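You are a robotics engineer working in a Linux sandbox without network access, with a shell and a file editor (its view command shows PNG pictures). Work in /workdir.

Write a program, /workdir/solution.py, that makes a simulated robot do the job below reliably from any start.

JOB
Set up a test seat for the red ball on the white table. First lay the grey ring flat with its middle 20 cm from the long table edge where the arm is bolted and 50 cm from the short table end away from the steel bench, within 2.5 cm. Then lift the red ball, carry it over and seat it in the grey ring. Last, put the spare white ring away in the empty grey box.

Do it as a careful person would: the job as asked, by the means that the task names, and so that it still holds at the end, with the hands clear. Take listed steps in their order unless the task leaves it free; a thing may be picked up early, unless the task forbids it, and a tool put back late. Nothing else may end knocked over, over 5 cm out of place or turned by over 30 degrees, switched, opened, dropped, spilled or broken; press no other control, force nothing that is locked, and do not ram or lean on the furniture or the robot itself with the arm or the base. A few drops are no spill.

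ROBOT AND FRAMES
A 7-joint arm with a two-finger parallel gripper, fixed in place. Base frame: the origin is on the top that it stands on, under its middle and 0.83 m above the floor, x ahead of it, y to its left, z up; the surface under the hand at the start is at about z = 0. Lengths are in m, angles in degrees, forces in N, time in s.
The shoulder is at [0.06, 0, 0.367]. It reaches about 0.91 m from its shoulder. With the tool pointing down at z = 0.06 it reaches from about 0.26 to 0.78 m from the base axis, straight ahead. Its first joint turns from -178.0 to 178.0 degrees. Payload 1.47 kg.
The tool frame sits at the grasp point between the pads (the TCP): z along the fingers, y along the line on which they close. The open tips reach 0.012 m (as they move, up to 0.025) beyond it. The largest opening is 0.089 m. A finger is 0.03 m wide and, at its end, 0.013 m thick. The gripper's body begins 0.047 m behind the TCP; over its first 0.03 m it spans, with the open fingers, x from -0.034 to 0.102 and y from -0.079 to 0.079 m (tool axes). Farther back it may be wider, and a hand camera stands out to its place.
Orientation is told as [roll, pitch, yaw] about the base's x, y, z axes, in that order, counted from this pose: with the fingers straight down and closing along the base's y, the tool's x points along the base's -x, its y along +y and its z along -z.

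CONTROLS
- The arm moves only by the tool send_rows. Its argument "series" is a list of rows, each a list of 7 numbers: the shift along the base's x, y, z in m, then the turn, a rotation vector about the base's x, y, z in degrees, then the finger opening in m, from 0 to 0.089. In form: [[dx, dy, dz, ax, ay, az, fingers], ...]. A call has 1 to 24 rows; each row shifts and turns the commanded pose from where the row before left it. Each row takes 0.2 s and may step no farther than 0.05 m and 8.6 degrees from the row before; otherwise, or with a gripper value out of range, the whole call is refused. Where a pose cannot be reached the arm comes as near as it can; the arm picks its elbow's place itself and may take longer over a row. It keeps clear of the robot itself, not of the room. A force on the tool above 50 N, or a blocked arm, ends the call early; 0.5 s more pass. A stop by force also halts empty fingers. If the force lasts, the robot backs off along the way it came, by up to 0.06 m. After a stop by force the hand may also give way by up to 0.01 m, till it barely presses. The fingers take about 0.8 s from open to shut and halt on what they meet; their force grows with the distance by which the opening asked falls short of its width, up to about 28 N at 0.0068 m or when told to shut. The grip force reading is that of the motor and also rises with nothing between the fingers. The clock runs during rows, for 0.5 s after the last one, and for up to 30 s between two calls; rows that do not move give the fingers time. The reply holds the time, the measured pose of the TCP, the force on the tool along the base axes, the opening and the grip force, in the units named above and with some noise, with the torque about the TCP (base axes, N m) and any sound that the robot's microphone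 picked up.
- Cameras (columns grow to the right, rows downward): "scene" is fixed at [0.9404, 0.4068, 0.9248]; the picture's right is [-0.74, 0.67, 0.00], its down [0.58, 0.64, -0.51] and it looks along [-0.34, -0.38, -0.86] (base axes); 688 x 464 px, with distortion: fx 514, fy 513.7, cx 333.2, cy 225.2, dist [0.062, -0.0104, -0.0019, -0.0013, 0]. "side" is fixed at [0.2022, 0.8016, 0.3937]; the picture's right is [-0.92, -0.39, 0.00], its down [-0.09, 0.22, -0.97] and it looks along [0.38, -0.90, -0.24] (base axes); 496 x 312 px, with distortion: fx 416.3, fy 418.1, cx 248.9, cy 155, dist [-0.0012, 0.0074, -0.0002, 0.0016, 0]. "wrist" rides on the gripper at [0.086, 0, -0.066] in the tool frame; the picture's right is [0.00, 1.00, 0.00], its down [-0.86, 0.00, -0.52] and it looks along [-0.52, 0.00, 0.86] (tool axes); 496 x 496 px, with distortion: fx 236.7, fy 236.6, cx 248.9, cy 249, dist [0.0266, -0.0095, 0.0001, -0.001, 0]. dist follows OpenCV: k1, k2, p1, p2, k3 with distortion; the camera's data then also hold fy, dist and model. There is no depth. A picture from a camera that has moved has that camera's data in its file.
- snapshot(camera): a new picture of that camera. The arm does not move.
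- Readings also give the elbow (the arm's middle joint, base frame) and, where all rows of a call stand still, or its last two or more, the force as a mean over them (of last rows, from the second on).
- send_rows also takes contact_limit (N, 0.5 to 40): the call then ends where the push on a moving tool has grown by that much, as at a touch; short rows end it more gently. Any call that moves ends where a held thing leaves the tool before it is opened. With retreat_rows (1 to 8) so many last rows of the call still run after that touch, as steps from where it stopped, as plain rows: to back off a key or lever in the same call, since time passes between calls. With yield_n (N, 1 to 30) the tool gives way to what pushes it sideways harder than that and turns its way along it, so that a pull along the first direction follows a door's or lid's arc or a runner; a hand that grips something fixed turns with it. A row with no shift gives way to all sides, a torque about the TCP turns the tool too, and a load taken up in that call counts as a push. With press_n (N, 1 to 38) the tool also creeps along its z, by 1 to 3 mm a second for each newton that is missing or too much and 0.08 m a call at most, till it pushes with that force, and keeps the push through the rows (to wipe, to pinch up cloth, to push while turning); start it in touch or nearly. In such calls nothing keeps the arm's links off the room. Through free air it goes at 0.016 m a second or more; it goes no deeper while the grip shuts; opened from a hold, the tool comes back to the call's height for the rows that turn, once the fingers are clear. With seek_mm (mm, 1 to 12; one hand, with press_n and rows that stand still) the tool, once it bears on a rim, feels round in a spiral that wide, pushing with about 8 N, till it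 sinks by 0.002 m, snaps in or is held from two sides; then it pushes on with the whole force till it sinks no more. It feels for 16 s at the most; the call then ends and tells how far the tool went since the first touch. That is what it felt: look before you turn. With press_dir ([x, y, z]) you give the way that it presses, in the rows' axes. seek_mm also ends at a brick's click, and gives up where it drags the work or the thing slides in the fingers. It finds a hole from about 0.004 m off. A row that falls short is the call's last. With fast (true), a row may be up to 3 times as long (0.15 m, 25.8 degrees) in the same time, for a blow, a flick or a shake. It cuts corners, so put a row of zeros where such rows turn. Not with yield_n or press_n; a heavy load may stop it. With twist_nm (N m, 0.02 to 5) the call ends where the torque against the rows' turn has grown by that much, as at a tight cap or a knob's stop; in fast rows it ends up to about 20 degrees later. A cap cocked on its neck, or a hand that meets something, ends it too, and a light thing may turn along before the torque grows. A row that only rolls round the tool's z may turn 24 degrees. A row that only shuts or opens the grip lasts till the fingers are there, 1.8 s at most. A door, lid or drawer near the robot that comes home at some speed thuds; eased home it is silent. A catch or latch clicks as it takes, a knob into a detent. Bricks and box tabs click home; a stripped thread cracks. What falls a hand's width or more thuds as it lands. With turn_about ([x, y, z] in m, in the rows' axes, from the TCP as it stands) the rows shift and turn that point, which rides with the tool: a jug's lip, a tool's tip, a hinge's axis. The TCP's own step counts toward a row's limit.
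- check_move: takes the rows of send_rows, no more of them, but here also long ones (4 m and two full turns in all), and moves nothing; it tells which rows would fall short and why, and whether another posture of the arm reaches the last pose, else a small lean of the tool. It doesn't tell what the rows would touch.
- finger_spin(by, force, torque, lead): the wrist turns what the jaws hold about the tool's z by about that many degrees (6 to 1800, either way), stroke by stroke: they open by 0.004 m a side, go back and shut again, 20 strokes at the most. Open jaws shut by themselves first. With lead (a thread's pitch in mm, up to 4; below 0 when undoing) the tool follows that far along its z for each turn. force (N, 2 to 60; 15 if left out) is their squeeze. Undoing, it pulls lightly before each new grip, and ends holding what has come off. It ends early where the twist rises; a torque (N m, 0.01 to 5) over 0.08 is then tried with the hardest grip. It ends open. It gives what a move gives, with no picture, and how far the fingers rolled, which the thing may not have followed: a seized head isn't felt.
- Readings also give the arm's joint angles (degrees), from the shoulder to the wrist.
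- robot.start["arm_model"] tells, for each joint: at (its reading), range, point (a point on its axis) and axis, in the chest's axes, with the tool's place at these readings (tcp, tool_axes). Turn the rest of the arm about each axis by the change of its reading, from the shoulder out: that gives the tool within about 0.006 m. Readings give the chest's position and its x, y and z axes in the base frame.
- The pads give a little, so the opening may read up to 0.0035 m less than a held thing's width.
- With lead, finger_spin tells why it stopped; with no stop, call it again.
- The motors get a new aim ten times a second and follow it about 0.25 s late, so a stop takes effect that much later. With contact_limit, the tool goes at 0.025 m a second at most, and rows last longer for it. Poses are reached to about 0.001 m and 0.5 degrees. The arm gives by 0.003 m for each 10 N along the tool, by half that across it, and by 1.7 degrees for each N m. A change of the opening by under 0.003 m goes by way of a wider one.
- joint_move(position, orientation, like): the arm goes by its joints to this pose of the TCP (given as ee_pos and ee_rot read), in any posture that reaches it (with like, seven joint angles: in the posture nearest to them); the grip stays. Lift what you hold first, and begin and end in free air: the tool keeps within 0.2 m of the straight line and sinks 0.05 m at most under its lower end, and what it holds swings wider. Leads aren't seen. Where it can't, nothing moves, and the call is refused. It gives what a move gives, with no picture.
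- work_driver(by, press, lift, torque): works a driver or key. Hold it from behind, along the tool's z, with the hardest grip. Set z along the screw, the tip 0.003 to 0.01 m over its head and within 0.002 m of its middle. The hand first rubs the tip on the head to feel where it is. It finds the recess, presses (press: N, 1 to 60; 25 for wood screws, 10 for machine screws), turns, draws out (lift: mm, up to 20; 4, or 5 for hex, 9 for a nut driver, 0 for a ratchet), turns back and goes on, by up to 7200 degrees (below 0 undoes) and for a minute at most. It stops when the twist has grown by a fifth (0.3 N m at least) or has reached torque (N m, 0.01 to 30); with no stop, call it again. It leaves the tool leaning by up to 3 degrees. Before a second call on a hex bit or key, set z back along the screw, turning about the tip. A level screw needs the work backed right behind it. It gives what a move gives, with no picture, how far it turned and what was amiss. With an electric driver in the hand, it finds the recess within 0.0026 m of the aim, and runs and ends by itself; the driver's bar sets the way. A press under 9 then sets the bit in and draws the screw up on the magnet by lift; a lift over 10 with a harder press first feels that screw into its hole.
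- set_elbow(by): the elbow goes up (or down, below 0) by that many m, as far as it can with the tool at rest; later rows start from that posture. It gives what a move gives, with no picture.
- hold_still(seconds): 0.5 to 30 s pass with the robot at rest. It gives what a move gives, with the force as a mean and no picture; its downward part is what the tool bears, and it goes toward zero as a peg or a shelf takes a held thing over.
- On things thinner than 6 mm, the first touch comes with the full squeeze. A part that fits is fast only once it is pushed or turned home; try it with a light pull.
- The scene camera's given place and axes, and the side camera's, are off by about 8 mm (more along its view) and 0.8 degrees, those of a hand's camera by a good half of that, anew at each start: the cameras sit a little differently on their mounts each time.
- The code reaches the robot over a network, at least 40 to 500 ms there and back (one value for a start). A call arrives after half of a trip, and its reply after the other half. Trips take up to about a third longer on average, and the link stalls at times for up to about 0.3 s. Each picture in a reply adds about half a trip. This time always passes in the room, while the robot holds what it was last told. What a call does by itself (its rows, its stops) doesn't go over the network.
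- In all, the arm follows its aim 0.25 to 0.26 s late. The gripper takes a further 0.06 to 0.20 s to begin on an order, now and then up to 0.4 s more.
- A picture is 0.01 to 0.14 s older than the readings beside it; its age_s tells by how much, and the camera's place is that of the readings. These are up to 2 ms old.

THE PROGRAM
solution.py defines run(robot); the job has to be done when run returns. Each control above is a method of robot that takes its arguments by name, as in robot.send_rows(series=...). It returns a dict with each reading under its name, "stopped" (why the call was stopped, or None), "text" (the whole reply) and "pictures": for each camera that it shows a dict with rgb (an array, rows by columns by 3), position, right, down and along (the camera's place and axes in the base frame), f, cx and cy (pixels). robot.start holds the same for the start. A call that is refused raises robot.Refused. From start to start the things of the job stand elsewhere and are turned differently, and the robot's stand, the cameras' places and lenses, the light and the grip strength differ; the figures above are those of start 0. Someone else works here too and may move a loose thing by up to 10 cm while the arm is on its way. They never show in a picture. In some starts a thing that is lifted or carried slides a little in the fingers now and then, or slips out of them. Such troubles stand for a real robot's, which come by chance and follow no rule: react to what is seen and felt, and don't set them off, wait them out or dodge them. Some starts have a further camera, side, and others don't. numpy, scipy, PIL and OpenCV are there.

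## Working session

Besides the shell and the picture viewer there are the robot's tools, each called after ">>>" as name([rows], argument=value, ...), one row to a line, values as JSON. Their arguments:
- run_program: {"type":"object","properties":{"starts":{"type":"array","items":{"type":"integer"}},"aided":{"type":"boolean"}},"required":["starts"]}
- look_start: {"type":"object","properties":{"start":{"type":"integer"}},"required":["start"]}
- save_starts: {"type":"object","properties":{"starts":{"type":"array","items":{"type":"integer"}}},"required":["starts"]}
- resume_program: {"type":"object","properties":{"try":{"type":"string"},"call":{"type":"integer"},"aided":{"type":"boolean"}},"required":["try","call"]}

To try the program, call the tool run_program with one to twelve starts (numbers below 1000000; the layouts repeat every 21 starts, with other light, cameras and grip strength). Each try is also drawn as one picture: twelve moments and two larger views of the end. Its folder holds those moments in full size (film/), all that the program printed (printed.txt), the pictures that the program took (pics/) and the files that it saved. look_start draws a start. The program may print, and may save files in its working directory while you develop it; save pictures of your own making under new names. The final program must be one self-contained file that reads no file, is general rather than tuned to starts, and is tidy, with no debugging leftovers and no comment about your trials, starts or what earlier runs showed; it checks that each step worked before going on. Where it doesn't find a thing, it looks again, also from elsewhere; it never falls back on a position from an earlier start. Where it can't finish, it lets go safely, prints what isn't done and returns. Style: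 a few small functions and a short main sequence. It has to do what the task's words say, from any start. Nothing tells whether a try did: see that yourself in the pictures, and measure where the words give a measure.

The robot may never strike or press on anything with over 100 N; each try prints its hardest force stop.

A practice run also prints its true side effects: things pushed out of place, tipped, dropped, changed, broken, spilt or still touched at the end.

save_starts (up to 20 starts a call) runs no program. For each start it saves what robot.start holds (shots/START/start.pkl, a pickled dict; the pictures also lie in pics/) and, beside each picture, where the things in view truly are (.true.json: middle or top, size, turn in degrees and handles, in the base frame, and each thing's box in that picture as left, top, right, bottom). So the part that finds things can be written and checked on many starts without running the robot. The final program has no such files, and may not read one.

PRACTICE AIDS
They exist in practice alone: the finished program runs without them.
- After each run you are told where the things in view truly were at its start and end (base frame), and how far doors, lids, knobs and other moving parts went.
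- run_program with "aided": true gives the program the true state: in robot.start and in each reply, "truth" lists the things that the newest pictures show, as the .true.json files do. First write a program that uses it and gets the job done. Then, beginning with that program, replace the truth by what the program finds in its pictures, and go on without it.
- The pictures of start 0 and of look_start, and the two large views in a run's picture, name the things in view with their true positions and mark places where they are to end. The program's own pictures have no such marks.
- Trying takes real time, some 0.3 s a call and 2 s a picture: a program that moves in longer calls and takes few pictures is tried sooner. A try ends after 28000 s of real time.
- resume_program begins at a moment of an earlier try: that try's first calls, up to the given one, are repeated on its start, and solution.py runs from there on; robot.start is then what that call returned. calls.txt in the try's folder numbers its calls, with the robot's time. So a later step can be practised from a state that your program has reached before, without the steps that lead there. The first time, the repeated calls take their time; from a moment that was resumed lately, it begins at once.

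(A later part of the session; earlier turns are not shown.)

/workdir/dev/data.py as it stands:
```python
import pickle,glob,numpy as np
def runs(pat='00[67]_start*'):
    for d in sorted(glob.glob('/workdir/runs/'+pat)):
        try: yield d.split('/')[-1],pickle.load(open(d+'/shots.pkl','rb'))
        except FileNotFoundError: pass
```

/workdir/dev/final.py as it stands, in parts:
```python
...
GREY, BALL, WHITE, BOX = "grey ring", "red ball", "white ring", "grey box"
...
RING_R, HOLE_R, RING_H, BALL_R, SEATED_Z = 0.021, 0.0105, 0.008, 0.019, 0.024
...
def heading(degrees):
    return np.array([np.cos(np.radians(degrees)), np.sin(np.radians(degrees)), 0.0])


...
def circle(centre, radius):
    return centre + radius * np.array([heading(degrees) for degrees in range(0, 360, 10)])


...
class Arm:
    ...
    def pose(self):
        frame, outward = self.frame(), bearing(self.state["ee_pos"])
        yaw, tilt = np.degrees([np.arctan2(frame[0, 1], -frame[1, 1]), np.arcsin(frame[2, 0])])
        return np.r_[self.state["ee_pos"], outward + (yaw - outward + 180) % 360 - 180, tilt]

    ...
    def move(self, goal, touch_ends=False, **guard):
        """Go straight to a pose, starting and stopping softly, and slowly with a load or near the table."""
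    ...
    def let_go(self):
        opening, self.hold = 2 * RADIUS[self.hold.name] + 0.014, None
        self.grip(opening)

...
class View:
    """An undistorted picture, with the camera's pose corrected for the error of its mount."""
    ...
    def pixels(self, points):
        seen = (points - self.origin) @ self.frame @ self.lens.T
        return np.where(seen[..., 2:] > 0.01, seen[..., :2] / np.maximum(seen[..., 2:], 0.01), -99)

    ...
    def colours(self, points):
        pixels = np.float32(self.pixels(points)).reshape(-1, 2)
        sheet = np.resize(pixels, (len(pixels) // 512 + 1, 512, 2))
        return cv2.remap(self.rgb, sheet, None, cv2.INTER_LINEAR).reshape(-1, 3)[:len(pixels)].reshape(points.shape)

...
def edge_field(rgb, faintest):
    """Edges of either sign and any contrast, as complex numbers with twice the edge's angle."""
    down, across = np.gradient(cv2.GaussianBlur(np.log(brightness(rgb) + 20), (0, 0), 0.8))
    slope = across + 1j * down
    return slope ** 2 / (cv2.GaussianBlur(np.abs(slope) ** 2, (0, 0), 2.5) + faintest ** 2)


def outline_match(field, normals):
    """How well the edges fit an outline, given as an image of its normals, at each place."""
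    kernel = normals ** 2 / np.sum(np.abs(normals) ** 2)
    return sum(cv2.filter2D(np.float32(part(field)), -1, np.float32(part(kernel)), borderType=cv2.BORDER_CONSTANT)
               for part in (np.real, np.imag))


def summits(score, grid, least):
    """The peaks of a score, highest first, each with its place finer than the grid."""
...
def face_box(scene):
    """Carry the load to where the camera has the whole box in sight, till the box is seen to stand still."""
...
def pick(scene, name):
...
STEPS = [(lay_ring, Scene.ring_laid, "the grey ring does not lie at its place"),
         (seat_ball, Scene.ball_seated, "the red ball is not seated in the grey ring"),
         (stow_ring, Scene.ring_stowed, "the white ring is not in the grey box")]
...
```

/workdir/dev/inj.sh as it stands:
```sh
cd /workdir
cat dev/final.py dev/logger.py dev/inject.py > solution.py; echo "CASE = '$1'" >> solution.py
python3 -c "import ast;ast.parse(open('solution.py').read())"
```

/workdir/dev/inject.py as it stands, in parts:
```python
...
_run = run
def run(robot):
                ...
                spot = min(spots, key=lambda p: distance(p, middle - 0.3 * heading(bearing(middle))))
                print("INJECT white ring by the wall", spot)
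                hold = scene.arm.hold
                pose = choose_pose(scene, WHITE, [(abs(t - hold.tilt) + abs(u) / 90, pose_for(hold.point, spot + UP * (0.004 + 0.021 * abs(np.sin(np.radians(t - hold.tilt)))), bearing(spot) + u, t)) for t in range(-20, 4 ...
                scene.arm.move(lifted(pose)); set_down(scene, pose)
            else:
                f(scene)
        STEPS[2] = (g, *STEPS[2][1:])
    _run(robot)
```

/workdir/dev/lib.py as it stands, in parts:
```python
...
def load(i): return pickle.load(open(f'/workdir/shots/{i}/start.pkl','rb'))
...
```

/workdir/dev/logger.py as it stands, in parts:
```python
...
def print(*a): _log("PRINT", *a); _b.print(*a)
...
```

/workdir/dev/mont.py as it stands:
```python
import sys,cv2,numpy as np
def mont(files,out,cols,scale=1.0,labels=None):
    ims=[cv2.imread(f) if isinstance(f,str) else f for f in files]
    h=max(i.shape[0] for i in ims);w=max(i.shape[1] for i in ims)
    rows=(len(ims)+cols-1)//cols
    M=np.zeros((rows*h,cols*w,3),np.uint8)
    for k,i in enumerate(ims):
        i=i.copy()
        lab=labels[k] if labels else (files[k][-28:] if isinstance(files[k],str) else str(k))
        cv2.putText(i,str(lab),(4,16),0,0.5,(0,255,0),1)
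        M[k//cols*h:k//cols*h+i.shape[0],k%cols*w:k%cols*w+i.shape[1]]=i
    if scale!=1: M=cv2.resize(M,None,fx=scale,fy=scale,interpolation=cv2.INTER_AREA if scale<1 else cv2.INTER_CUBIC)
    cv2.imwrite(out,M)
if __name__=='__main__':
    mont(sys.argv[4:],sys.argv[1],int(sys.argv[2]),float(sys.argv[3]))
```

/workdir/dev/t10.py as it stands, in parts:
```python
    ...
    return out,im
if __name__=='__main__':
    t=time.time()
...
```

```bash
cd /workdir && python3 - <<'E'
s=open('dev/inject.py').read()
s=s.replace("    _run(robot)\n",'''    if case == "drop_white":
        f = STEPS[2][0]
        def g(scene):
            if st["n"] < 3:
                st["n"] += 1
                pick(scene, WHITE)
                face_box(scene)
                a = scene.arm
                a.move(a.pose() + np.r_[(st["n"] - 1) * 0.015 * heading(a.pose()[3]), 0, 0])
                print("INJECT white ring dropped at", a.pose().round(3), "held at tilt", a.hold.tilt)
                a.let_go()
                robot.hold_still(seconds=2)
            else:
                f(scene)
        STEPS[2] = (g, *STEPS[2][1:])
        STEPS[:2] = []
    _run(robot)
''')
open('dev/inject.py','w').write(s)
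E
sh dev/inj.sh drop_white
```

```text
(no output)
```

>>> run_program(starts=[9,14,17,0,18,4], aided=true)

```text
start 9: the program ran to its end; ended at 213 s after 104 calls; force stops 0; side effects: none; picture: runs/017_start9/film.png
truly, at the start (base frame, m): ball seat middle [0.26, -0.429, 0.004], turned -14.0 degrees; front strip of the white table top [0.212, -0.24, 0.0], turned 135.0 degrees; test ball middle [0.239, -0.181, 0.019], turned 156.0 degrees; grey ball seat top [0.26, -0.429, 0.005], turned -14.0 degrees; ball seat middle [0.221, -0.092, 0.004], turned -23.0 degrees; spare box top [0.52, -0.731, 0.004], turned 161.0 degrees; test ball middle [0.071, -0.396, 0.023], turned 135.0 degrees; hose fitting middle [0.163, -0.53, 0.016], turned 158.0 degrees; hose fitting middle [0.205, -0.573, 0.016], turned 135.0 degrees; test ball middle [0.028, -0.354, 0.023], turned 135.0 degrees; hose fitting middle [0.134, -0.559, 0.016], turned -156.0 degrees; hose fitting middle [0.177, -0.601, 0.016], turned -179.0 degrees
truly, at the end (base frame, m): ball seat middle [0.26, -0.429, 0.004], turned -14.0 degrees; front strip of the white table top [0.212, -0.24, 0.0], turned 135.0 degrees; test ball middle [0.239, -0.181, 0.019], turned 156.0 degrees; grey ball seat top [0.26, -0.429, 0.005], turned -14.0 degrees; ball seat middle [0.551, -0.715, 0.008], turned 139.0 degrees; spare box top [0.521, -0.731, 0.004], turned 161.0 degrees; test ball middle [0.071, -0.396, 0.023], turned 135.0 degrees; test ball middle [0.028, -0.354, 0.023], turned 135.0 degrees; hose fitting middle [0.163, -0.53, 0.016], turned 158.0 degrees; test ball middle [-0.014, -0.311, 0.023], turned 135.0 degrees; ball tray middle [0.007, -0.375, 0.005], turned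 135.0 degrees; hose fitting middle [0.205, -0.573, 0.016], turned 135.0 degrees; hose fitting middle [0.134, -0.559, 0.016], turned -156.0 degrees; parts box middle [0.141, -0.594, 0.03], turned 134.0 degrees; hose fitting middle [0.177, -0.601, 0.016], turned -179.0 degrees; hose fitting middle [0.106, -0.587, 0.016], turned -110.0 degrees
INJECT white ring dropped at [  0.438  -0.603   0.134 -57.859  44.9  ] held at tilt -20.0
INJECT white ring dropped at [  0.446  -0.615   0.132 -58.1    44.7  ] held at tilt 15.0
INJECT white ring dropped at [  0.455  -0.63    0.133 -57.771  45.1  ] held at tilt 10.0
All three steps are done and checked.

start 14: the program ran to its end; ended at 333 s after 174 calls; force stops 0; side effects: none; picture: runs/017_start14/film.png
truly, at the start (base frame, m): ball seat middle [0.849, -0.02, 0.004], turned 39.0 degrees; front strip of the white table top [0.27, 0.03, 0.0], turned 180.0 degrees; test ball middle [0.416, 0.014, 0.019], turned -6.0 degrees; grey ball seat top [0.849, -0.02, 0.005], turned 39.0 degrees; ball seat middle [0.226, -0.037, 0.004], turned 52.0 degrees; spare box top [0.905, -0.172, 0.004], turned 75.0 degrees; hose fitting middle [0.44, -0.25, 0.016], turned -111.0 degrees; hose fitting middle [0.44, -0.21, 0.016], turned -157.0 degrees; parts box middle [0.47, -0.27, 0.03], turned 179.0 degrees; hose fitting middle [0.44, -0.29, 0.016], turned -65.0 degrees; hose fitting middle [0.5, -0.25, 0.016], turned -134.0 degrees; hose fitting middle [0.5, -0.21, 0.016], turned 180.0 degrees; hose fitting middle [0.44, -0.33, 0.016], turned -19.0 degrees; hose fitting middle [0.5, -0.29, 0.016], turned -88.0 degrees; test ball middle [0.28, -0.18, 0.023], turned 180.0 degrees; hose fitting middle [0.5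, -0.33, 0.016], turned -42.0 degrees
truly, at the end (base frame, m): ball seat middle [0.849, -0.02, 0.004], turned 39.0 degrees; front strip of the white table top [0.27, 0.03, 0.0], turned 180.0 degrees; test ball middle [0.416, 0.014, 0.019], turned -6.0 degrees; grey ball seat top [0.849, -0.02, 0.005], turned 39.0 degrees; ball seat middle [0.782, -0.151, 0.004], turned -168.0 degrees; spare box top [0.905, -0.172, 0.004], turned 75.0 degrees; parts box middle [0.905, -0.172, 0.03], turned 75.0 degrees; slot nut middle [0.67, -0.25, 0.008], turned -134.0 degrees; parts box middle [0.64, -0.27, 0.03], turned -179.0 degrees; slot nut middle [0.67, -0.29, 0.008], turned -88.0 degrees; slot nut middle [0.61, -0.25, 0.008], turned -111.0 degrees; slot nut middle [0.67, -0.33, 0.008], turned -42.0 degrees; slot nut middle [0.61, -0.29, 0.008], turned -65.0 degrees; slot nut middle [0.61, -0.33, 0.008], turned -19.0 degrees; hose fitting middle [0.5, -0.25, 0.016], turned -134.0 degrees; hose fitting middle [0.5, -0.29, 0.016], turned -88.0 degrees
INJECT white ring dropped at [  0.756  -0.138   0.133 -11.289  44.8  ] held at tilt -25.0
INJECT white ring dropped at [  0.772  -0.142   0.132 -10.987  45.1  ] held at tilt 5.0
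Looking again, because there is no clear way for the hand with the white ring.
Looking again, because there is no clear way for the hand with the white ring.
Looking again, because there is no clear way for the hand with the white ring.
Looking again, because the white ring is not to be seen where it was.
Looking again, because there is no clear way for the hand with the white ring.
Looking again, because there is no clear way for the hand with the white ring.
Looking again, because there is no clear way for the hand with the white ring.
Looking again, because there is no clear way for the hand with the white ring.
Looking again, because there is no clear way for the hand with the white ring.
Looking again, because there is no clear way for the hand with the white ring.
Not done: the white ring is not in the grey box

start 17: the program ran to its end; ended at 209 s after 91 calls; force stops 0; side effects: none; picture: runs/017_start17/film.png
truly, at the start (base frame, m): ball seat middle [0.655, -0.122, 0.004], turned 90.0 degrees; front strip of the white table top [0.32, -0.02, 0.0], turned 180.0 degrees; test ball middle [0.3, -0.139, 0.019], turned 90.0 degrees; grey ball seat top [0.655, -0.122, 0.005], turned 90.0 degrees; ball seat middle [0.277, 0.01, 0.004], turned -123.0 degrees; spare box top [0.895, -0.099, 0.004], turned 3.0 degrees; test ball middle [0.33, -0.23, 0.023], turned 180.0 degrees; test ball middle [0.27, -0.23, 0.023], turned 180.0 degrees; test ball middle [0.21, -0.23, 0.023], turned 180.0 degrees; ball tray middle [0.27, -0.26, 0.005], turned 180.0 degrees; hose fitting middle [0.49, -0.3, 0.016], turned -111.0 degrees; hose fitting middle [0.49, -0.26, 0.016], turned -157.0 degrees; hose fitting middle [0.49, -0.34, 0.016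], turned -65.0 degrees; cross screwdriver middle [0.3, -0.46, 0.015], turned -174.0 degrees; hose fitting middle [0.49, -0.38, 0.016], turned -19.0 degrees; parts box middle [0.52, -0.32, 0.03], turned 179.0 degrees
truly, at the end (base frame, m): ball seat middle [0.655, -0.122, 0.004], turned 90.0 degrees; front strip of the white table top [0.32, -0.02, 0.0], turned 180.0 degrees; test ball middle [0.3, -0.139, 0.019], turned 90.0 degrees; grey ball seat top [0.655, -0.122, 0.005], turned 90.0 degrees; ball seat middle [0.883, -0.066, 0.008], turned -169.0 degrees; spare box top [0.895, -0.099, 0.004], turned 3.0 degrees; test ball middle [0.33, -0.23, 0.023], turned 180.0 degrees; test ball middle [0.27, -0.23, 0.023], turned 180.0 degrees; hose fitting middle [0.49, -0.26, 0.016], turned -157.0 degrees; test ball middle [0.21, -0.23, 0.023], turned 180.0 degrees; ball tray middle [0.27, -0.26, 0.005], turned 180.0 degrees; hose fitting middle [0.55, -0.26, 0.016], turned 180.0 degrees; hose fitting middle [0.49, -0.3, 0.016], turned -111.0 degrees; parts box middle [0.52, -0.32, 0.03], turned 179.0 degrees; hose fitting middle [0.55, -0.3, 0.016], turned -134.0 degrees; hose fitting middle [0.49, -0.34, 0.016], turned -65.0 degrees
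INJECT white ring dropped at [ 0.744 -0.08   0.134 -6.741 44.7  ] held at tilt -15.0
Looking again, because the white ring is not to be seen where it was.
Looking again, because the fingers did not close on the white ring.
All three steps are done and checked.

start 0: the program ran to its end; ended at 197 s after 94 calls; force stops 0; side effects: none; picture: runs/017_start0/film.png
truly, at the start (base frame, m): ball seat middle [0.721, 0.076, 0.004], turned 2.0 degrees; front strip of the white table top [0.37, 0.03, 0.0], turned 180.0 degrees; test ball middle [0.42, 0.1, 0.019], turned -18.0 degrees; grey ball seat top [0.721, 0.076, 0.005], turned 2.0 degrees; ball seat middle [0.276, 0.008, 0.004], turned -142.0 degrees; spare box top [0.902, 0.021, 0.004], turned -165.0 degrees; test ball middle [0.38, -0.18, 0.023], turned 180.0 degrees; hose fitting middle [0.54, -0.21, 0.016], turned -157.0 degrees; test ball middle [0.32, -0.18, 0.023], turned 180.0 degrees; hose fitting middle [0.54, -0.25, 0.016], turned -111.0 degrees; hose fitting middle [0.6, -0.21, 0.016], turned 180.0 degrees; ball tray middle [0.32, -0.21, 0.005], turned 180.0 degrees; parts box middle [0.57, -0.27, 0.03], turned 179.0 degrees; hose fitting middle [0.54, -0.29, 0.016], turned -65.0 degrees; test ball middle [0.26, -0.18, 0.023], turned 180.0 degrees; hose fitting middle [0.6, -0.25, 0.016], turned -134.0 degrees
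truly, at the end (base frame, m): ball seat middle [0.721, 0.076, 0.004], turned 2.0 degrees; front strip of the white table top [0.37, 0.03, 0.0], turned 180.0 degrees; test ball middle [0.42, 0.1, 0.019], turned -18.0 degrees; grey ball seat top [0.721, 0.076, 0.005], turned 2.0 degrees; ball seat middle [0.894, 0.041, 0.008], turned 110.0 degrees; spare box top [0.903, 0.021, 0.004], turned -165.0 degrees; test ball middle [0.38, -0.18, 0.023], turned 180.0 degrees; test ball middle [0.32, -0.18, 0.023], turned 180.0 degrees; test ball middle [0.26, -0.18, 0.023], turned 180.0 degrees; ball tray middle [0.32, -0.21, 0.005], turned 180.0 degrees; hose fitting middle [0.54, -0.21, 0.016], turned -157.0 degrees; hose fitting middle [0.54, -0.25, 0.016], turned -111.0 degrees; hose fitting middle [0.6, -0.21, 0.016], turned 180.0 degrees; puck middle [0.14, -0.18, 0.014], turned 180.0 degrees; parts box middle [0.57, -0.27, 0.03], turned 179.0 degrees
INJECT white ring dropped at [ 0.748  0.017  0.132  1.529 45.2  ] held at tilt -15.0
Looking again, because stopped in row 4: the force on the tool changed by as much as was asked; the commanded pose now lies on the row's line, as far along as the tool got.
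INJECT white ring dropped at [ 0.778  0.018  0.133  1.329 45.1  ] held at tilt 0.0
All three steps are done and checked.

start 18: the program ran to its end; ended at 167 s after 83 calls; force stops 0; side effects: none; picture: runs/017_start18/film.png
truly, at the start (base frame, m): ball seat middle [0.732, -0.151, 0.004], turned 22.0 degrees; front strip of the white table top [0.32, -0.02, 0.0], turned 180.0 degrees; test ball middle [0.207, -0.07, 0.019], turned -24.0 degrees; grey ball seat top [0.732, -0.151, 0.005], turned 22.0 degrees; ball seat middle [0.534, 0.073, 0.004], turned 67.0 degrees; spare box top [0.92, -0.089, 0.004], turned -131.0 degrees; test ball middle [0.33, -0.23, 0.023], turned 180.0 degrees; hose fitting middle [0.49, -0.26, 0.016], turned -157.0 degrees; hose fitting middle [0.55, -0.26, 0.016], turned 180.0 degrees; hose fitting middle [0.49, -0.3, 0.016], turned -111.0 degrees; test ball middle [0.27, -0.23, 0.023], turned 180.0 degrees; hose fitting middle [0.55, -0.3, 0.016], turned -134.0 degrees; parts box middle [0.52, -0.32, 0.03], turned 179.0 degrees; hose fitting middle [0.49, -0.34, 0.016], turned -65.0 degrees; ball tray middle [0.27, -0.26, 0.005], turned 180.0 degrees; hose fitting middle [0.55, -0.34, 0.016], turned -88.0 degrees
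truly, at the end (base frame, m): ball seat middle [0.732, -0.152, 0.004], turned 22.0 degrees; front strip of the white table top [0.32, -0.02, 0.0], turned 180.0 degrees; test ball middle [0.207, -0.07, 0.019], turned -24.0 degrees; grey ball seat top [0.732, -0.152, 0.005], turned 22.0 degrees; ball seat middle [0.912, -0.071, 0.008], turned 43.0 degrees; spare box top [0.92, -0.089, 0.004], turned -131.0 degrees; parts box middle [0.92, -0.089, 0.03], turned -131.0 degrees; slot nut middle [0.72, -0.26, 0.008], turned 180.0 degrees; slot nut middle [0.66, -0.26, 0.008], turned -157.0 degrees; slot nut middle [0.72, -0.3, 0.008], turned -134.0 degrees; parts box middle [0.69, -0.32, 0.03], turned -179.0 degrees; slot nut middle [0.66, -0.3, 0.008], turned -111.0 degrees; slot nut middle [0.72, -0.34, 0.008], turned -88.0 degrees; slot nut middle [0.66, -0.34, 0.008], turned -65.0 degrees; slot nut middle [0.72, -0.38, 0.008], turned -42.0 degrees; hose fitting middle [0.49, -0.26, 0.016], turned -157.0 degrees
INJECT white ring dropped at [ 0.766 -0.075  0.131 -6.058 45.2  ] held at tilt 0.0
INJECT white ring dropped at [ 0.783 -0.076  0.132 -6.017 45.1  ] held at tilt 15.0
INJECT white ring dropped at [ 0.798 -0.078  0.134 -6.029 45.   ] held at tilt 10.0
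Looking again, because the arm fell short.
Looking again, because the arm fell short.
Looking again, because the arm fell short.
Looking again, because the arm fell short.
Looking again, because the arm fell short.
Looking again, because the arm fell short.
Looking again, because the arm fell short.
Looking again, because the arm fell short.
Looking again, because the arm fell short.
Not done: the white ring is not in the grey box

start 4: the program ran to its end; ended at 213 s after 93 calls; force stops 0; side effects: none; picture: runs/017_start4/film.png
truly, at the start (base frame, m): ball seat middle [0.332, 0.376, 0.004], turned 157.0 degrees; front strip of the white table top [0.24, 0.212, 0.0], turned -135.0 degrees; test ball middle [0.25, 0.087, 0.019], turned 66.0 degrees; grey ball seat top [0.332, 0.376, 0.005], turned 157.0 degrees; ball seat middle [0.153, 0.259, 0.004], turned -30.0 degrees; spare box top [0.66, 0.549, 0.004], turned 136.0 degrees
truly, at the end (base frame, m): ball seat middle [0.332, 0.376, 0.004], turned 157.0 degrees; front strip of the white table top [0.24, 0.212, 0.0], turned -135.0 degrees; test ball middle [0.25, 0.087, 0.019], turned 66.0 degrees; grey ball seat top [0.332, 0.376, 0.005], turned 157.0 degrees; ball seat middle [0.122, 0.205, 0.004], turned -33.0 degrees; spare box top [0.66, 0.549, 0.004], turned 136.0 degrees; test ball middle [0.396, 0.071, 0.023], turned -135.0 degrees; test ball middle [0.354, 0.028, 0.023], turned -135.0 degrees; hose fitting middle [0.53, 0.163, 0.016], turned -112.0 degrees; test ball middle [0.311, -0.014, 0.023], turned -135.0 degrees; ball tray middle [0.375, 0.007, 0.005], turned -135.0 degrees; hose fitting middle [0.573, 0.205, 0.016], turned -135.0 degrees; hose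 fitting middle [0.559, 0.134, 0.016], turned -66.0 degrees; parts box middle [0.594, 0.141, 0.03], turned -136.0 degrees; hose fitting middle [0.601, 0.177, 0.016], turned -89.0 degrees; hose fitting middle [0.587, 0.106, 0.016], turned -20.0 degrees
Looking again, because there is no clear way for the hand with the white ring.
Looking again, because there is no clear way for the hand with the white ring.
Looking again, because there is no clear way for the hand with the white ring.
Looking again, because there is no clear way for the hand with the white ring.
Looking again, because there is no clear way for the hand with the white ring.
Looking again, because there is no clear way for the hand with the white ring.
Looking again, because there is no clear way for the hand with the white ring.
Looking again, because there is no clear way for the hand with the white ring.
Looking again, because there is no clear way for the hand with the white ring.
Looking again, because there is no clear way for the hand with the white ring.
Looking again, because there is no clear way for the hand with the white ring.
Looking again, because there is no clear way for the hand with the white ring.
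Not done: the white ring is not in the grey box
```

```bash
cd /workdir && f() { sed -E 's/array//g; s/ +/ /g' | cut -c1-210; }; echo == 18; grep -n -A14 "dropped at \[  0.798" runs/017_start18/log.txt | f; echo == 4; grep -n -B12 -A1 -m1 "^PRINT Looking" runs/017_start4/log.txt | f; grep REVIEW runs/017_start4/log.txt | tail -2 | f; echo == 14; grep -E "^(REVIEW|CHOOSE|PRINT)" runs/017_start14/log.txt | sed -n 6,22p | f
```

```text
== 18
== 4
27-MOVE t46.3 [ 0.16 0.279 0.118 70.304 -15. ] err [-1.6 1.7 1.5 0. 0.1] {} None F[0.4, -0.2, 0.0] w0.0617 J[ 47 4 23 151 -2 40 2] [] cpu 0.0
28-FIND_RINGS {'white ring': ([0.1529, 0.2577, 0.004 ])} cpu 0.1
29-RECHECK white ring True [0.1529 0.2577 0.004 ] cpu 0.3
30-MOVE t49.2 [ 0.156 0.268 0.073 70.304 -15. ] err [-0.2 -0.1 1.5 0. -0.1] {'contact_limit': 4} None F[0.6, -0.5, 0.0] w0.0617 J[ 48 13 20 153 -10 31 7] [] cpu 0.0
31-FIND_RINGS {'white ring': ([0.1347, 0.2258, 0.004 ])} cpu 0.1
32-RECHECK white ring True [0.1347 0.2258 0.004 ] cpu 0.2
33-MOVE t50.9 [ 0.159 0.278 0.115 70.352 -15.1 ] err [ 2.2 -0.4 -2.8 -0. 0.1] {} None F[1.2, -0.4, 0.0] w0.0617 J[ 47 6 23 151 -4 38 3] [] cpu 0.0
34-CHOOSE_POSE white ring [ 0.1347 0.2265 0.0291 86.7075 -25. ] stretch 0.284 room 0.009 cpu 0.5
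35-MOVE t53.1 [ 0.137 0.268 0.119 86.707 -25. ] err [-0.8 0.1 0.3 -0.1 0.1] {} None F[0.4, -0.7, -0.6] w0.0617 J[ 50 9 26 146 -10 51 -2] [] cpu 0.0
36-FIND_RINGS {'white ring': ([0.1219, 0.2035, 0.004 ])} cpu 0.1
37-RECHECK white ring True [0.1219 0.2035 0.004 ] cpu 0.3
38-CHOOSE_POSE white ring None cpu 0.4
39:PRINT Looking again, because there is no clear way for the hand with the white ring.
40-GRIP 0.089 w0.0885 f0.1 cpu 0.0
REVIEW {'grey ring': ([0.3316, 0.3744, 0.004 ]), 'grey box': ([ 0.6605, 0.5488, 0.06 , 136. ]), 'white ring': ([0.1206, 0.2028, 0.004 ]), 'red ball': ([0.2489, 0.0851, 0.019 ])} cpu 4.3
REVIEW {'grey ring': ([0.3326, 0.3746, 0.004 ]), 'grey box': ([ 0.6602, 0.5489, 0.06 , 136. ]), 'white ring': ([0.1215, 0.2029, 0.004 ]), 'red ball': ([0.2493, 0.0854, 0.019 ])} cpu 4.5
== 14
PRINT INJECT white ring dropped at [ 0.772 -0.142 0.132 -10.987 45.1 ] held at tilt 5.0
REVIEW {'grey ring': ([ 0.8497, -0.019 , 0.004 ]), 'grey box': ([ 0.9088, -0.1688, 0.06 , 75. ]), 'red ball': ([0.4168, 0.0152, 0.019 ]), 'white ring': ([ 0.7828, -0.15 , 0.004 ])} cpu 3.9
CHOOSE_POSE white ring [ 0.778 -0.1486 0.0272 -16.727 10. ] stretch 0.625 room 0.010 cpu 0.8
CHOOSE_POSE white ring None cpu 0.3
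PRINT Looking again, because there is no clear way for the hand with the white ring.
REVIEW {'grey ring': ([ 0.8493, -0.0188, 0.004 ]), 'grey box': ([ 0.9082, -0.1686, 0.06 , 75. ]), 'red ball': ([0.4171, 0.0154, 0.019 ]), 'white ring': ([ 0.7824, -0.1499, 0.004 ])} cpu 4.5
CHOOSE_POSE white ring [ 0.7775 -0.1484 0.0272 -16.7214 10. ] stretch 0.625 room 0.010 cpu 0.8
CHOOSE_POSE white ring None cpu 0.2
PRINT Looking again, because there is no clear way for the hand with the white ring.
REVIEW {'grey ring': ([ 0.8498, -0.0196, 0.004 ]), 'grey box': ([ 0.9086, -0.1692, 0.06 , 75. ]), 'red ball': ([0.4168, 0.015 , 0.019 ]), 'white ring': ([ 0.7829, -0.1502, 0.004 ])} cpu 4.4
CHOOSE_POSE white ring [ 0.778 -0.1487 0.0272 -16.7395 10. ] stretch 0.625 room 0.010 cpu 0.8
CHOOSE_POSE white ring None cpu 0.2
PRINT Looking again, because there is no clear way for the hand with the white ring.
REVIEW {'grey ring': ([ 0.8493, -0.0197, 0.004 ]), 'grey box': ([ 0.9084, -0.1694, 0.06 , 75. ]), 'red ball': ([0.4167, 0.0151, 0.019 ]), 'white ring': ([ 0.7826, -0.1502, 0.004 ])} cpu 4.3
CHOOSE_POSE white ring [ 0.7777 -0.1487 0.0272 -16.7424 10. ] stretch 0.625 room 0.010 cpu 0.7
PRINT Looking again, because the white ring is not to be seen where it was.
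REVIEW {'grey ring': ([ 0.8499, -0.0195, 0.004 ]), 'grey box': ([ 0.9084, -0.1698, 0.06 , 75. ]), 'red ball': ([0.4169, 0.0153, 0.019 ]), 'white ring': ([ 0.7827, -0.1504, 0.004 ])} cpu 4.5
```

View /workdir/runs/017_start4/film.png

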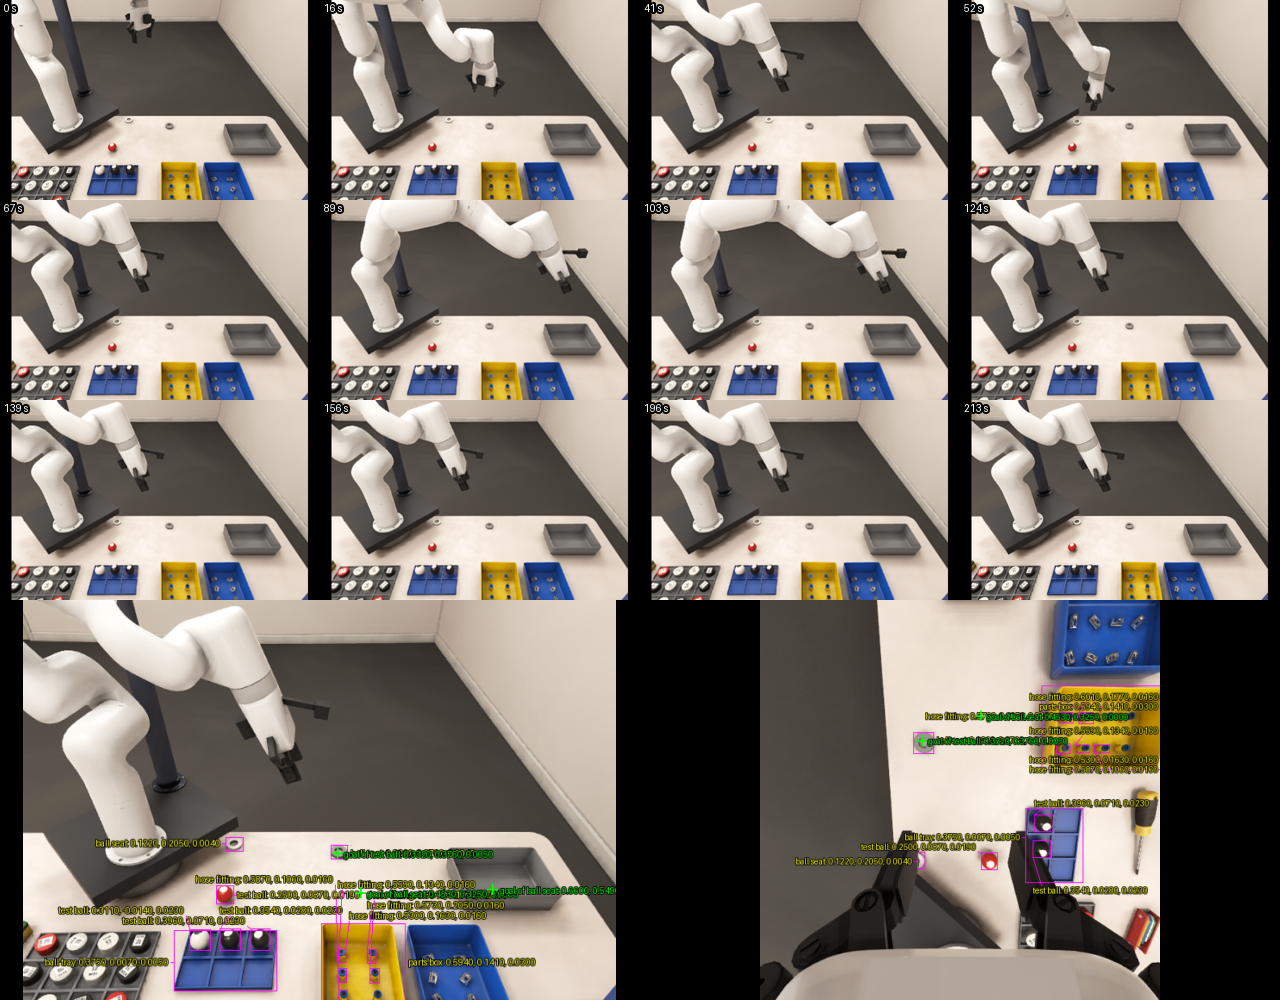

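```bash
cd /workdir && f() { sed -E 's/array//g; s/ +/ /g' | cut -c1-230; }; echo == 18; grep -n -A40 "INJECT white ring dropped" runs/017_start18/log.txt | tail -42 | grep -v FIND_R | head -30 | f; echo == 14; grep -n -B12 -m1 "^PRINT Looking" runs/017_start14/log.txt | f; python3 - <<'E'
import pickle
s=pickle.load(open('/workdir/shots/0/start.pkl','rb'))
print([j['range'] for j in s['arm_model']['joints']] if 'joints' in s['arm_model'] else s['arm_model'])
E
```

```text
== 18
87-MOVE t149.1 [ 0.767 -0.075 0.133 -6.045 45. ] err [ 0. -0.2 0.4 -0.1 0. ] {} None F[-0.5, 0.2, -0.9] w0.041 J[-27 59 41 90 66 -29 -87] [] cpu 0.0
88-RECHECK grey box True [ 0.9193 -0.0903 0.06 49. ] cpu 1.6
89-MOVE t152.3 [ 0.797 -0.078 0.133 -6.129 45. ] err [ 0.5 0. 1. 0.1 -0. ] {} None F[0.4, 0.1, 0.7] w0.041 J[ -18 62 33 72 91 -23 -110] [] cpu 0.0
90:PRINT INJECT white ring dropped at [ 0.798 -0.078 0.134 -6.029 45. ] held at tilt 10.0
91-GRIP 0.056 w0.0558 f0.0 cpu 0.0
92-GRIP 0.089 w0.0884 f0.1 cpu 0.0
93-MOVE t159.4 [ 0.76 -0.05 0.319 0.092 31. ] err [ 7. -9.1 -46.6 -1.4 3.5] {} None F[-0.6, -0.4, -0.2] w0.0884 J[ -16 71 66 29 112 -62 -167] [] cpu 0.0
94-REVIEW {'grey ring': ([ 0.7306, -0.1534, 0.004 ]), 'grey box': ([ 0.9193, -0.0903, 0.06 , 49. ]), 'red ball': ([ 0.2067, -0.0704, 0.019 ])} cpu 0.0
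95-PRINT Looking again, because the arm fell short.
96-GRIP 0.089 w0.0884 f0.3 cpu 0.0
97-MOVE t160.3 [ 0.76 -0.05 0.319 0.092 31. ] err [ 6.3 -8. -46. -1.3 3.3] {} None F[-0.5, -0.3, 0.4] w0.0884 J[ -15 71 66 26 113 -63 -168] [] cpu 0.0
98-REVIEW {'grey ring': ([ 0.7306, -0.1534, 0.004 ]), 'grey box': ([ 0.9193, -0.0903, 0.06 , 49. ]), 'red ball': ([ 0.2067, -0.0704, 0.019 ])} cpu 0.0
99-PRINT Looking again, because the arm fell short.
100-GRIP 0.089 w0.0884 f0.0 cpu 0.0
101-MOVE t161.1 [ 0.76 -0.05 0.319 0.092 31. ] err [ 6. -7.7 -43.1 -1.4 3.4] {} None F[0.3, 0.8, -0.1] w0.0884 J[ -15 71 66 26 113 -63 -168] [] cpu 0.0
102-REVIEW {'grey ring': ([ 0.7306, -0.1534, 0.004 ]), 'grey box': ([ 0.9193, -0.0903, 0.06 , 49. ]), 'red ball': ([ 0.2067, -0.0704, 0.019 ])} cpu 0.0
103-PRINT Looking again, because the arm fell short.
104-GRIP 0.089 w0.0884 f0.0 cpu 0.0
105-MOVE t162.0 [ 0.76 -0.05 0.319 0.092 31. ] err [ 5.8 -7.6 -42.8 -1.5 3.4] {} None F[0.6, -0.7, 0.0] w0.0884 J[ -15 71 65 26 114 -63 -168] [] cpu 0.0
106-REVIEW {'grey ring': ([ 0.7306, -0.1534, 0.004 ]), 'grey box': ([ 0.9193, -0.0903, 0.06 , 49. ]), 'red ball': ([ 0.2067, -0.0704, 0.019 ])} cpu 0.0
107-PRINT Looking again, because the arm fell short.
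108-GRIP 0.089 w0.0884 f0.1 cpu 0.0
109-MOVE t162.9 [ 0.76 -0.05 0.319 0.092 31. ] err [ 3. -7.2 -40.7 -1.2 3. ] {} None F[-0.6, -1.0, -0.4] w0.0884 J[ -18 72 76 31 103 -65 -165] [] cpu 0.0
110-REVIEW {'grey ring': ([ 0.7306, -0.1534, 0.004 ]), 'grey box': ([ 0.9193, -0.0903, 0.06 , 49. ]), 'red ball': ([ 0.2067, -0.0704, 0.019 ])} cpu 0.0
111-PRINT Looking again, because the arm fell short.
112-GRIP 0.089 w0.0884 f0.1 cpu 0.0
113-MOVE t163.7 [ 0.76 -0.05 0.319 0.092 31. ] err [ 2.8 -6.9 -38.2 -1.4 3. ] {} None F[0.9, -0.3, 0.2] w0.0884 J[ -17 72 76 29 103 -66 -166] [] cpu 0.0
114-REVIEW {'grey ring': ([ 0.7306, -0.1534, 0.004 ]), 'grey box': ([ 0.9193, -0.0903, 0.06 , 49. ]), 'red ball': ([ 0.2067, -0.0704, 0.019 ])} cpu 0.0
115-PRINT Looking again, because the arm fell short.
116-GRIP 0.089 w0.0884 f0.0 cpu 0.0
== 14
71-FIND_RINGS {} cpu 0.7
72-REVIEW {'grey ring': ([ 0.8497, -0.019 , 0.004 ]), 'grey box': ([ 0.9088, -0.1688, 0.06 , 75. ]), 'red ball': ([0.4168, 0.0152, 0.019 ]), 'white ring': ([ 0.7828, -0.15 , 0.004 ])} cpu 3.9
73-GRIP 0.062 w0.0621 f0.1 cpu 0.0
74-CHOOSE_POSE white ring [ 0.778 -0.1486 0.0272 -16.727 10. ] stretch 0.625 room 0.010 cpu 0.8
75-MOVE t127.7 [ 0.763 -0.144 0.117 -16.727 10. ] err [-0.8 -0.4 0.5 0.2 0.1] {} None F[1.0, 0.4, 0.7] w0.0621 J[-8 57 -5 68 4 45 4] [] cpu 0.0
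76-FIND_RINGS {'grey ring': ([ 0.8495, -0.0189, 0.004 ])} cpu 0.3
77-RECHECK white ring False [ 0.7828 -0.15 0.004 ] cpu 0.4
78-MOVE t130.5 [ 0.77 -0.146 0.072 -16.727 10. ] err [0.4 0.7 0.5 0.2 0. ] {'contact_limit': 4} None F[-0.1, 0.0, -0.2] w0.0621 J[-9 65 -4 62 4 43 4] [] cpu 0.0
79-FIND_RINGS {'white ring': ([ 0.8495, -0.0183, 0.004 ])} cpu 0.1
80-RECHECK white ring True [ 0.8495 -0.0183 0.004 ] cpu 0.2
81-MOVE t132.2 [ 0.764 -0.143 0.115 -16.517 10. ] err [-0. 0.5 -1.7 -0. -0.1] {} None F[-0.2, -0.4, -0.2] w0.0621 J[-9 58 -4 67 4 45 3] [] cpu 0.0
82-CHOOSE_POSE white ring None cpu 0.3
83:PRINT Looking again, because there is no clear way for the hand with the white ring.
{'at': [-59.83, -13.51, 38.63, 128.39, 9.44, 62.6, 153.66], 'range': [[-175.0, 175.0], [-116.0, 118.0], [-175.0, 175.0], [-3.0, 181.0], [-175.0, 175.0], [-95.0, 178.0], [-175.0, 175.0]], 'point': [[0.06, 0.0, 0.0], [0.06, 0.0, 0.0], [0.0256, 0.0592, 0.2849], [0.074, 0.0412, 0.2945], [0.3835, -0.0981, 0.2046], [0.3835, -0.0981, 0.2046], [0.4515, -0.1319, 0.1075]], 'axis': [[0.0, 0.0, 1.0], [0.8646, 0.5025, 0.0], [-0.1174, 0.202, 0.9723], [0.3704, 0.9173, -0.1459], [0.7952, -0.3943, -0.4607], [0.4441, 0.896, -0.0003], [-0.0007, 0.0, -1.0]], 'slides': [False, False, False, False, False, False, False], 'tcp': [0.4514, -0.1319, -0.0423], 'tool_axes': [[-1.0, 0.0005, 0.0007], [0.0005, 1.0, 0.0], [-0.0007, 0.0, -1.0]]}
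```

```bash
cd /workdir && f() { sed -E 's/array//g; s/ +/ /g' | cut -c1-200; }; grep -E "^(MOVE|UNWIND|PRINT|CHOOSE)" runs/017_start18/log.txt | sed -n 13,62p | sed -E "s/err \[[^]]*\]//; s/F\[[^]]*\]//; s/cpu.*//; s/\{[^}]*\}//" | f; python3 - <<'E'
import glob,json,numpy as np
for f in sorted(glob.glob('/workdir/runs/017_start14/pics/*_wrist.json')):
    p=json.load(open(f))['position']
    if p[2]<0.17 and p[0]>0.8: print(f,p)
E
```

```text
MOVE t54.5 [0.533 0.072 0.07 8.687 0. ] None w0.0621 J[ 1 30 7 126 -7 25 5] [] 
MOVE t57.5 [0.532 0.071 0.025 8.687 0. ] None w0.0621 J[ 3 37 5 124 -9 20 7] [] 
MOVE t61.4 [0.532 0.071 0.115 8.687 0. ] None w0.042 J[ 1 23 8 127 -6 31 4] [] 
MOVE t66.0 [ 0.768 -0.075 0.133 -6.027 45. ] None w0.042 J[ -6 49 -1 104 -3 -18 3] [] 
MOVE t68.5 [ 0.766 -0.075 0.131 -6.058 45.3 ] None w0.042 J[ -6 49 -1 104 -3 -18 3] [] 
PRINT INJECT white ring dropped at [ 0.766 -0.075 0.131 -6.058 45.2 ] held at tilt 0.0
MOVE t76.3 [ 0.76 -0.05 0.319 0.092 31. ] None w0.0887 J[-13 26 10 96 -3 27 -3] [] 
MOVE t83.6 [ 0.392 -0.05 0.329 0.092 20. ] None w0.0887 J[-19 -42 8 158 13 45 -19] [] 
CHOOSE_POSE white ring [ 0.7792 -0.0777 0.028 -6.1658 15. ] stretch 0.598 room 0.009 
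MOVE t90.8 [ 0.755 -0.075 0.118 -6.166 15. ] None w0.0619 J[-11 50 7 83 -9 32 5] [] 
MOVE t93.9 [ 0.767 -0.076 0.073 -6.166 15. ] None w0.0619 J[-11 58 6 76 -9 31 5] [] 
MOVE t97.0 [ 0.755 -0.075 0.118 -6.166 15. ] None w0.0619 J[-12 51 8 83 -11 32 6] [] 
MOVE t102.0 [ 0.778 -0.078 0.028 -6.166 15. ] None w0.0619 J[-11 67 7 69 -11 30 6] [] 
MOVE t105.7 [ 0.754 -0.076 0.118 -6.166 15. ] None w0.0407 J[-12 50 8 83 -10 32 6] [] 
MOVE t107.8 [ 0.768 -0.074 0.133 -5.991 45. ] None w0.0407 J[ -4 49 -5 103 -11 -17 13] [] 
MOVE t110.7 [ 0.782 -0.077 0.132 -6.041 45. ] None w0.0407 J[ -5 51 -4 99 -12 -15 13] [] 
PRINT INJECT white ring dropped at [ 0.783 -0.076 0.132 -6.017 45.1 ] held at tilt 15.0
MOVE t117.9 [ 0.76 -0.05 0.319 0.092 31. ] None w0.0887 J[-19 27 17 95 -10 28 1] [] 
UNWIND t119.1 J[-7 26 3 95 3 27 -7] 
MOVE t126.2 [ 0.392 -0.05 0.329 0.092 20. ] None w0.0887 J[-10 -43 -1 159 4 44 -13] [] 
CHOOSE_POSE white ring [ 0.733 -0.1109 0.0272 80.5583 10. ] stretch 0.615 room 0.013 
MOVE t134.2 [ 0.73 -0.127 0.117 80.558 10. ] None w0.0621 J[ -9 59 -8 62 19 61 -104] [] 
MOVE t137.2 [ 0.732 -0.119 0.072 80.558 10. ] None w0.0621 J[ -8 63 -7 63 20 56 -104] [] 
MOVE t140.2 [ 0.734 -0.112 0.027 80.558 10. ] None w0.0621 J[ -9 69 -6 59 20 54 -104] [] 
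MOVE t144.4 [ 0.732 -0.128 0.117 80.558 10. ] None w0.041 J[ -9 59 -9 62 20 62 -104] [] 
MOVE t149.1 [ 0.767 -0.075 0.133 -6.045 45. ] None w0.041 J[-27 59 41 90 66 -29 -87] [] 
MOVE t152.3 [ 0.797 -0.078 0.133 -6.129 45. ] None w0.041 J[ -18 62 33 72 91 -23 -110] [] 
PRINT INJECT white ring dropped at [ 0.798 -0.078 0.134 -6.029 45. ] held at tilt 10.0
MOVE t159.4 [ 0.76 -0.05 0.319 0.092 31. ] None w0.0884 J[ -16 71 66 29 112 -62 -167] [] 
PRINT Looking again, because the arm fell short.
MOVE t160.3 [ 0.76 -0.05 0.319 0.092 31. ] None w0.0884 J[ -15 71 66 26 113 -63 -168] [] 
PRINT Looking again, because the arm fell short.
MOVE t161.1 [ 0.76 -0.05 0.319 0.092 31. ] None w0.0884 J[ -15 71 66 26 113 -63 -168] [] 
PRINT Looking again, because the arm fell short.
MOVE t162.0 [ 0.76 -0.05 0.319 0.092 31. ] None w0.0884 J[ -15 71 65 26 114 -63 -168] [] 
PRINT Looking again, because the arm fell short.
MOVE t162.9 [ 0.76 -0.05 0.319 0.092 31. ] None w0.0884 J[ -18 72 76 31 103 -65 -165] [] 
PRINT Looking again, because the arm fell short.
MOVE t163.7 [ 0.76 -0.05 0.319 0.092 31. ] None w0.0884 J[ -17 72 76 29 103 -66 -166] [] 
PRINT Looking again, because the arm fell short.
MOVE t164.7 [ 0.76 -0.05 0.319 0.092 31. ] None w0.0884 J[ -17 72 76 30 103 -66 -166] [] 
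PRINT Looking again, because the arm fell short.
MOVE t165.6 [ 0.76 -0.05 0.319 0.092 31. ] None w0.0884 J[ -16 72 76 27 103 -67 -167] [] 
PRINT Looking again, because the arm fell short.
MOVE t166.4 [ 0.76 -0.05 0.319 0.092 31. ] None w0.0884 J[ -17 72 77 30 102 -67 -165] [] 
PRINT Looking again, because the arm fell short.
PRINT Not done: the white ring is not in the grey box
/workdir/runs/017_start14/pics/056_wrist.json [0.838, -0.1454, 0.1453]
/workdir/runs/017_start14/pics/081_wrist.json [0.842, -0.1648, 0.1522]
/workdir/runs/017_start14/pics/096_wrist.json [0.8414, -0.1665, 0.1512]
/workdir/runs/017_start14/pics/110_wrist.json [0.8426, -0.1673, 0.1511]
/workdir/runs/017_start14/pics/123_wrist.json [0.842, -0.1652, 0.1529]
/workdir/runs/017_start14/pics/138_wrist.json [0.8429, -0.1671, 0.1505]
/workdir/runs/017_start14/pics/152_wrist.json [0.8409, -0.1653, 0.1514]
/workdir/runs/017_start14/pics/166_wrist.json [0.8414, -0.1659, 0.1522]
/workdir/runs/017_start14/pics/179_wrist.json [0.8415, -0.1662, 0.1506]
/workdir/runs/017_start14/pics/193_wrist.json [0.8401, -0.1658, 0.1511]
/workdir/runs/017_start14/pics/206_wrist.json [0.8407, -0.1656, 0.152]
```

```bash
cd /workdir && python3 - <<'E'
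import sys; sys.path.insert(0,'dev')
from mont import mont
mont([f'runs/017_start14/pics/{n}_wrist.png' for n in ('079','081')],'/tmp/m.png',2,1.0,['79','81'])
E
ls runs/017_start14/pics | grep png | head -30 | tr '\n' ' '
```

```text
000_scene.png 000_side.png 000_wrist.png 002_wrist.png 005_wrist.png 007_wrist.png 011_wrist.png 016_wrist.png 020_wrist.png 023_wrist.png 028_wrist.png 030_wrist.png 038_wrist.png 046_wrist.png 049_wrist.png 054_wrist.png 056_wrist.png 063_wrist.png 071_wrist.png 074_wrist.png 079_wrist.png 081_wrist.png 086_wrist.png 089_wrist.png 093_wrist.png 096_wrist.png 100_wrist.png 103_wrist.png 107_wrist.png 110_wrist.png 
```

View /tmp/m.png

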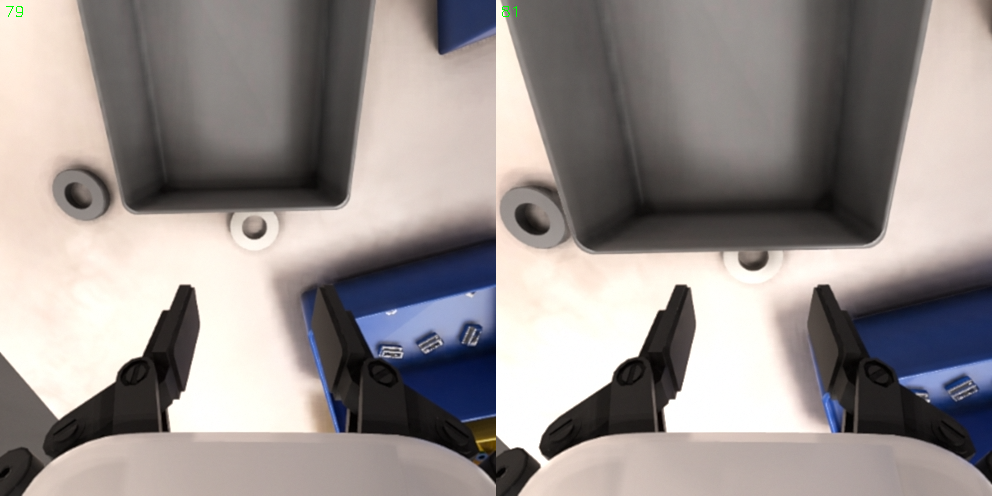

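```bash
cd /workdir && cat dev/t10.py; nproc; cat > dev/t21.py <<'E'
import sys, json, glob, numpy as np, cv2, pickle
from multiprocessing import Pool
sys.path.insert(0,'dev')
import final as F
from final import *
cv2.setNumThreads(1)
def load(f):
    p=json.load(open(f)); p['rgb']=cv2.imread(f[:-5]+'.png')[...,::-1].copy(); return p
def work(f):
    v=View(load(f),np.zeros(6)); out=[]
    grid = v.grid(RING_H, 0.001)
    field = edge_field(v.colours(grid), 0.004)
    offset = np.arange(-25, 26) + 1j * np.arange(-25, 26)[:, None]
    score = np.mean([outline_match(field, np.exp(1j * np.angle(offset) - (np.abs(offset) - 1000 * radius) ** 2 / 3)) for radius in (RING_R, HOLE_R)], axis=0)
    for fit, top in summits(score, grid, 0.55):
        hole, face, around = (v.colours(circle(top, radius)) for radius in (0.006, 0.016, 0.032))
        px=v.pixels(circle(top,0.032)); inside=np.all((px>0)&(px<495),axis=-1)
        out.append(dict(f=f,fit=fit,top=top,hole=hole,face=face,around=around,white=v.white,inside=inside,px=v.pixels(top),origin=v.origin))
    return out
if __name__=='__main__':
    fs=[f for r in ('008','009','010','012','014','015','017') for f in sorted(glob.glob(f'runs/{r}_*/pics/*_wrist.json')) if not f.endswith('000_wrist.json')]
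    print(len(fs))
    with Pool() as p: res=sum(p.map(work,fs,8),[])
    pickle.dump(res,open('dev/cands.pkl','wb')); print(len(res))
E
time python3 dev/t21.py
```

```text
from data import *; from final import *
import time,sys
from multiprocessing import Pool
cv2.setNumThreads(1); np.set_printoptions(suppress=True,precision=1,linewidth=200)
def job(a):
    n,sh=a; S={s['tag']:s for s in sh}; T=S['far']['T']; out=n[9:]
    views=[View(S[k]['pic'],np.zeros(6)) for k in('home','far','near','left','right')]
    t0=time.time()
    a0=find_table(views[:1])
    m=calibrate(views)
    tb=find_table(views)
    goal=tb.point([tb.end-.5,.2,0])
    cl=find_clutter(views,tb); t1=time.time()
    out+=f" mount {m*1e3} ang0 {np.degrees(np.cross(a0.frame[0],T['u'])[2]) if a0 else 99:.1f} goal {np.array([(goal-T['goal'])@T['u'],(goal-T['goal'])@T['v']])*1e3} t{t1-t0:.1f} cl{len(cl)}"
    out+='\n     '
    for tag,k in[('hover_grey','grey'),('low_grey','grey'),('over_ball','grey'),('hover_ball','ball'),('low_ball','ball'),('hover_white','white'),('low_white','white')]:
        v=View(S[tag]['pic'],m); f=find_ball(v,.2) if k=='ball' else find_rings(v); K=dict(grey=GREY,ball=BALL,white=WHITE)[k]
        out+=f" {(f[K]-S[tag]['T'][k])[:2]*1e3 if K in f else 'MISS '+tag}"
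    out+='\n      box'
    for tag in('near','far','far2','over_white'):
        if tag not in S: continue
        f=find_box(View(S[tag]['pic'],m),tb); t=S[tag]['T']
        out+=f" | {(f[BOX][:3]-t['box'])[:2]*1e3} {(f[BOX][3]-t['boxyaw']+90)%180-90:.0f}" if f else ' | none'
    loc=(cl-tb.foot)@tb.frame.T; im=np.zeros((260,560,3),np.uint8)
    for u,w,z in sorted(loc.tolist(),key=lambda p:p[2]): cv2.circle(im,(int(u*500),int(w*500)),2,(255-int(z*3400),80,int(z*3400)),-1)
    for k,c in(('grey',(128,)*3),('white',(255,)*3),('ball',(0,0,255)),('goal',(0,255,0))):
        u,w,_=tb.frame@(T[k]-tb.foot); cv2.circle(im,(int(u*500),int(w*500)),10,c,1)
    return out,im
if __name__=='__main__':
    t=time.time()
    with Pool(2) as p: R=p.map(job,list(runs()))
    print('\n'.join(r[0] for r in R))
    from mont import mont
    mont([r[1] for r in R],'m0.png',3,.9,[r[0][:2] for r in R])
    print(time.time()-t)
2
1192
5739
real	4m56.780s
user	9m14.776s
sys	0m20.237s
```

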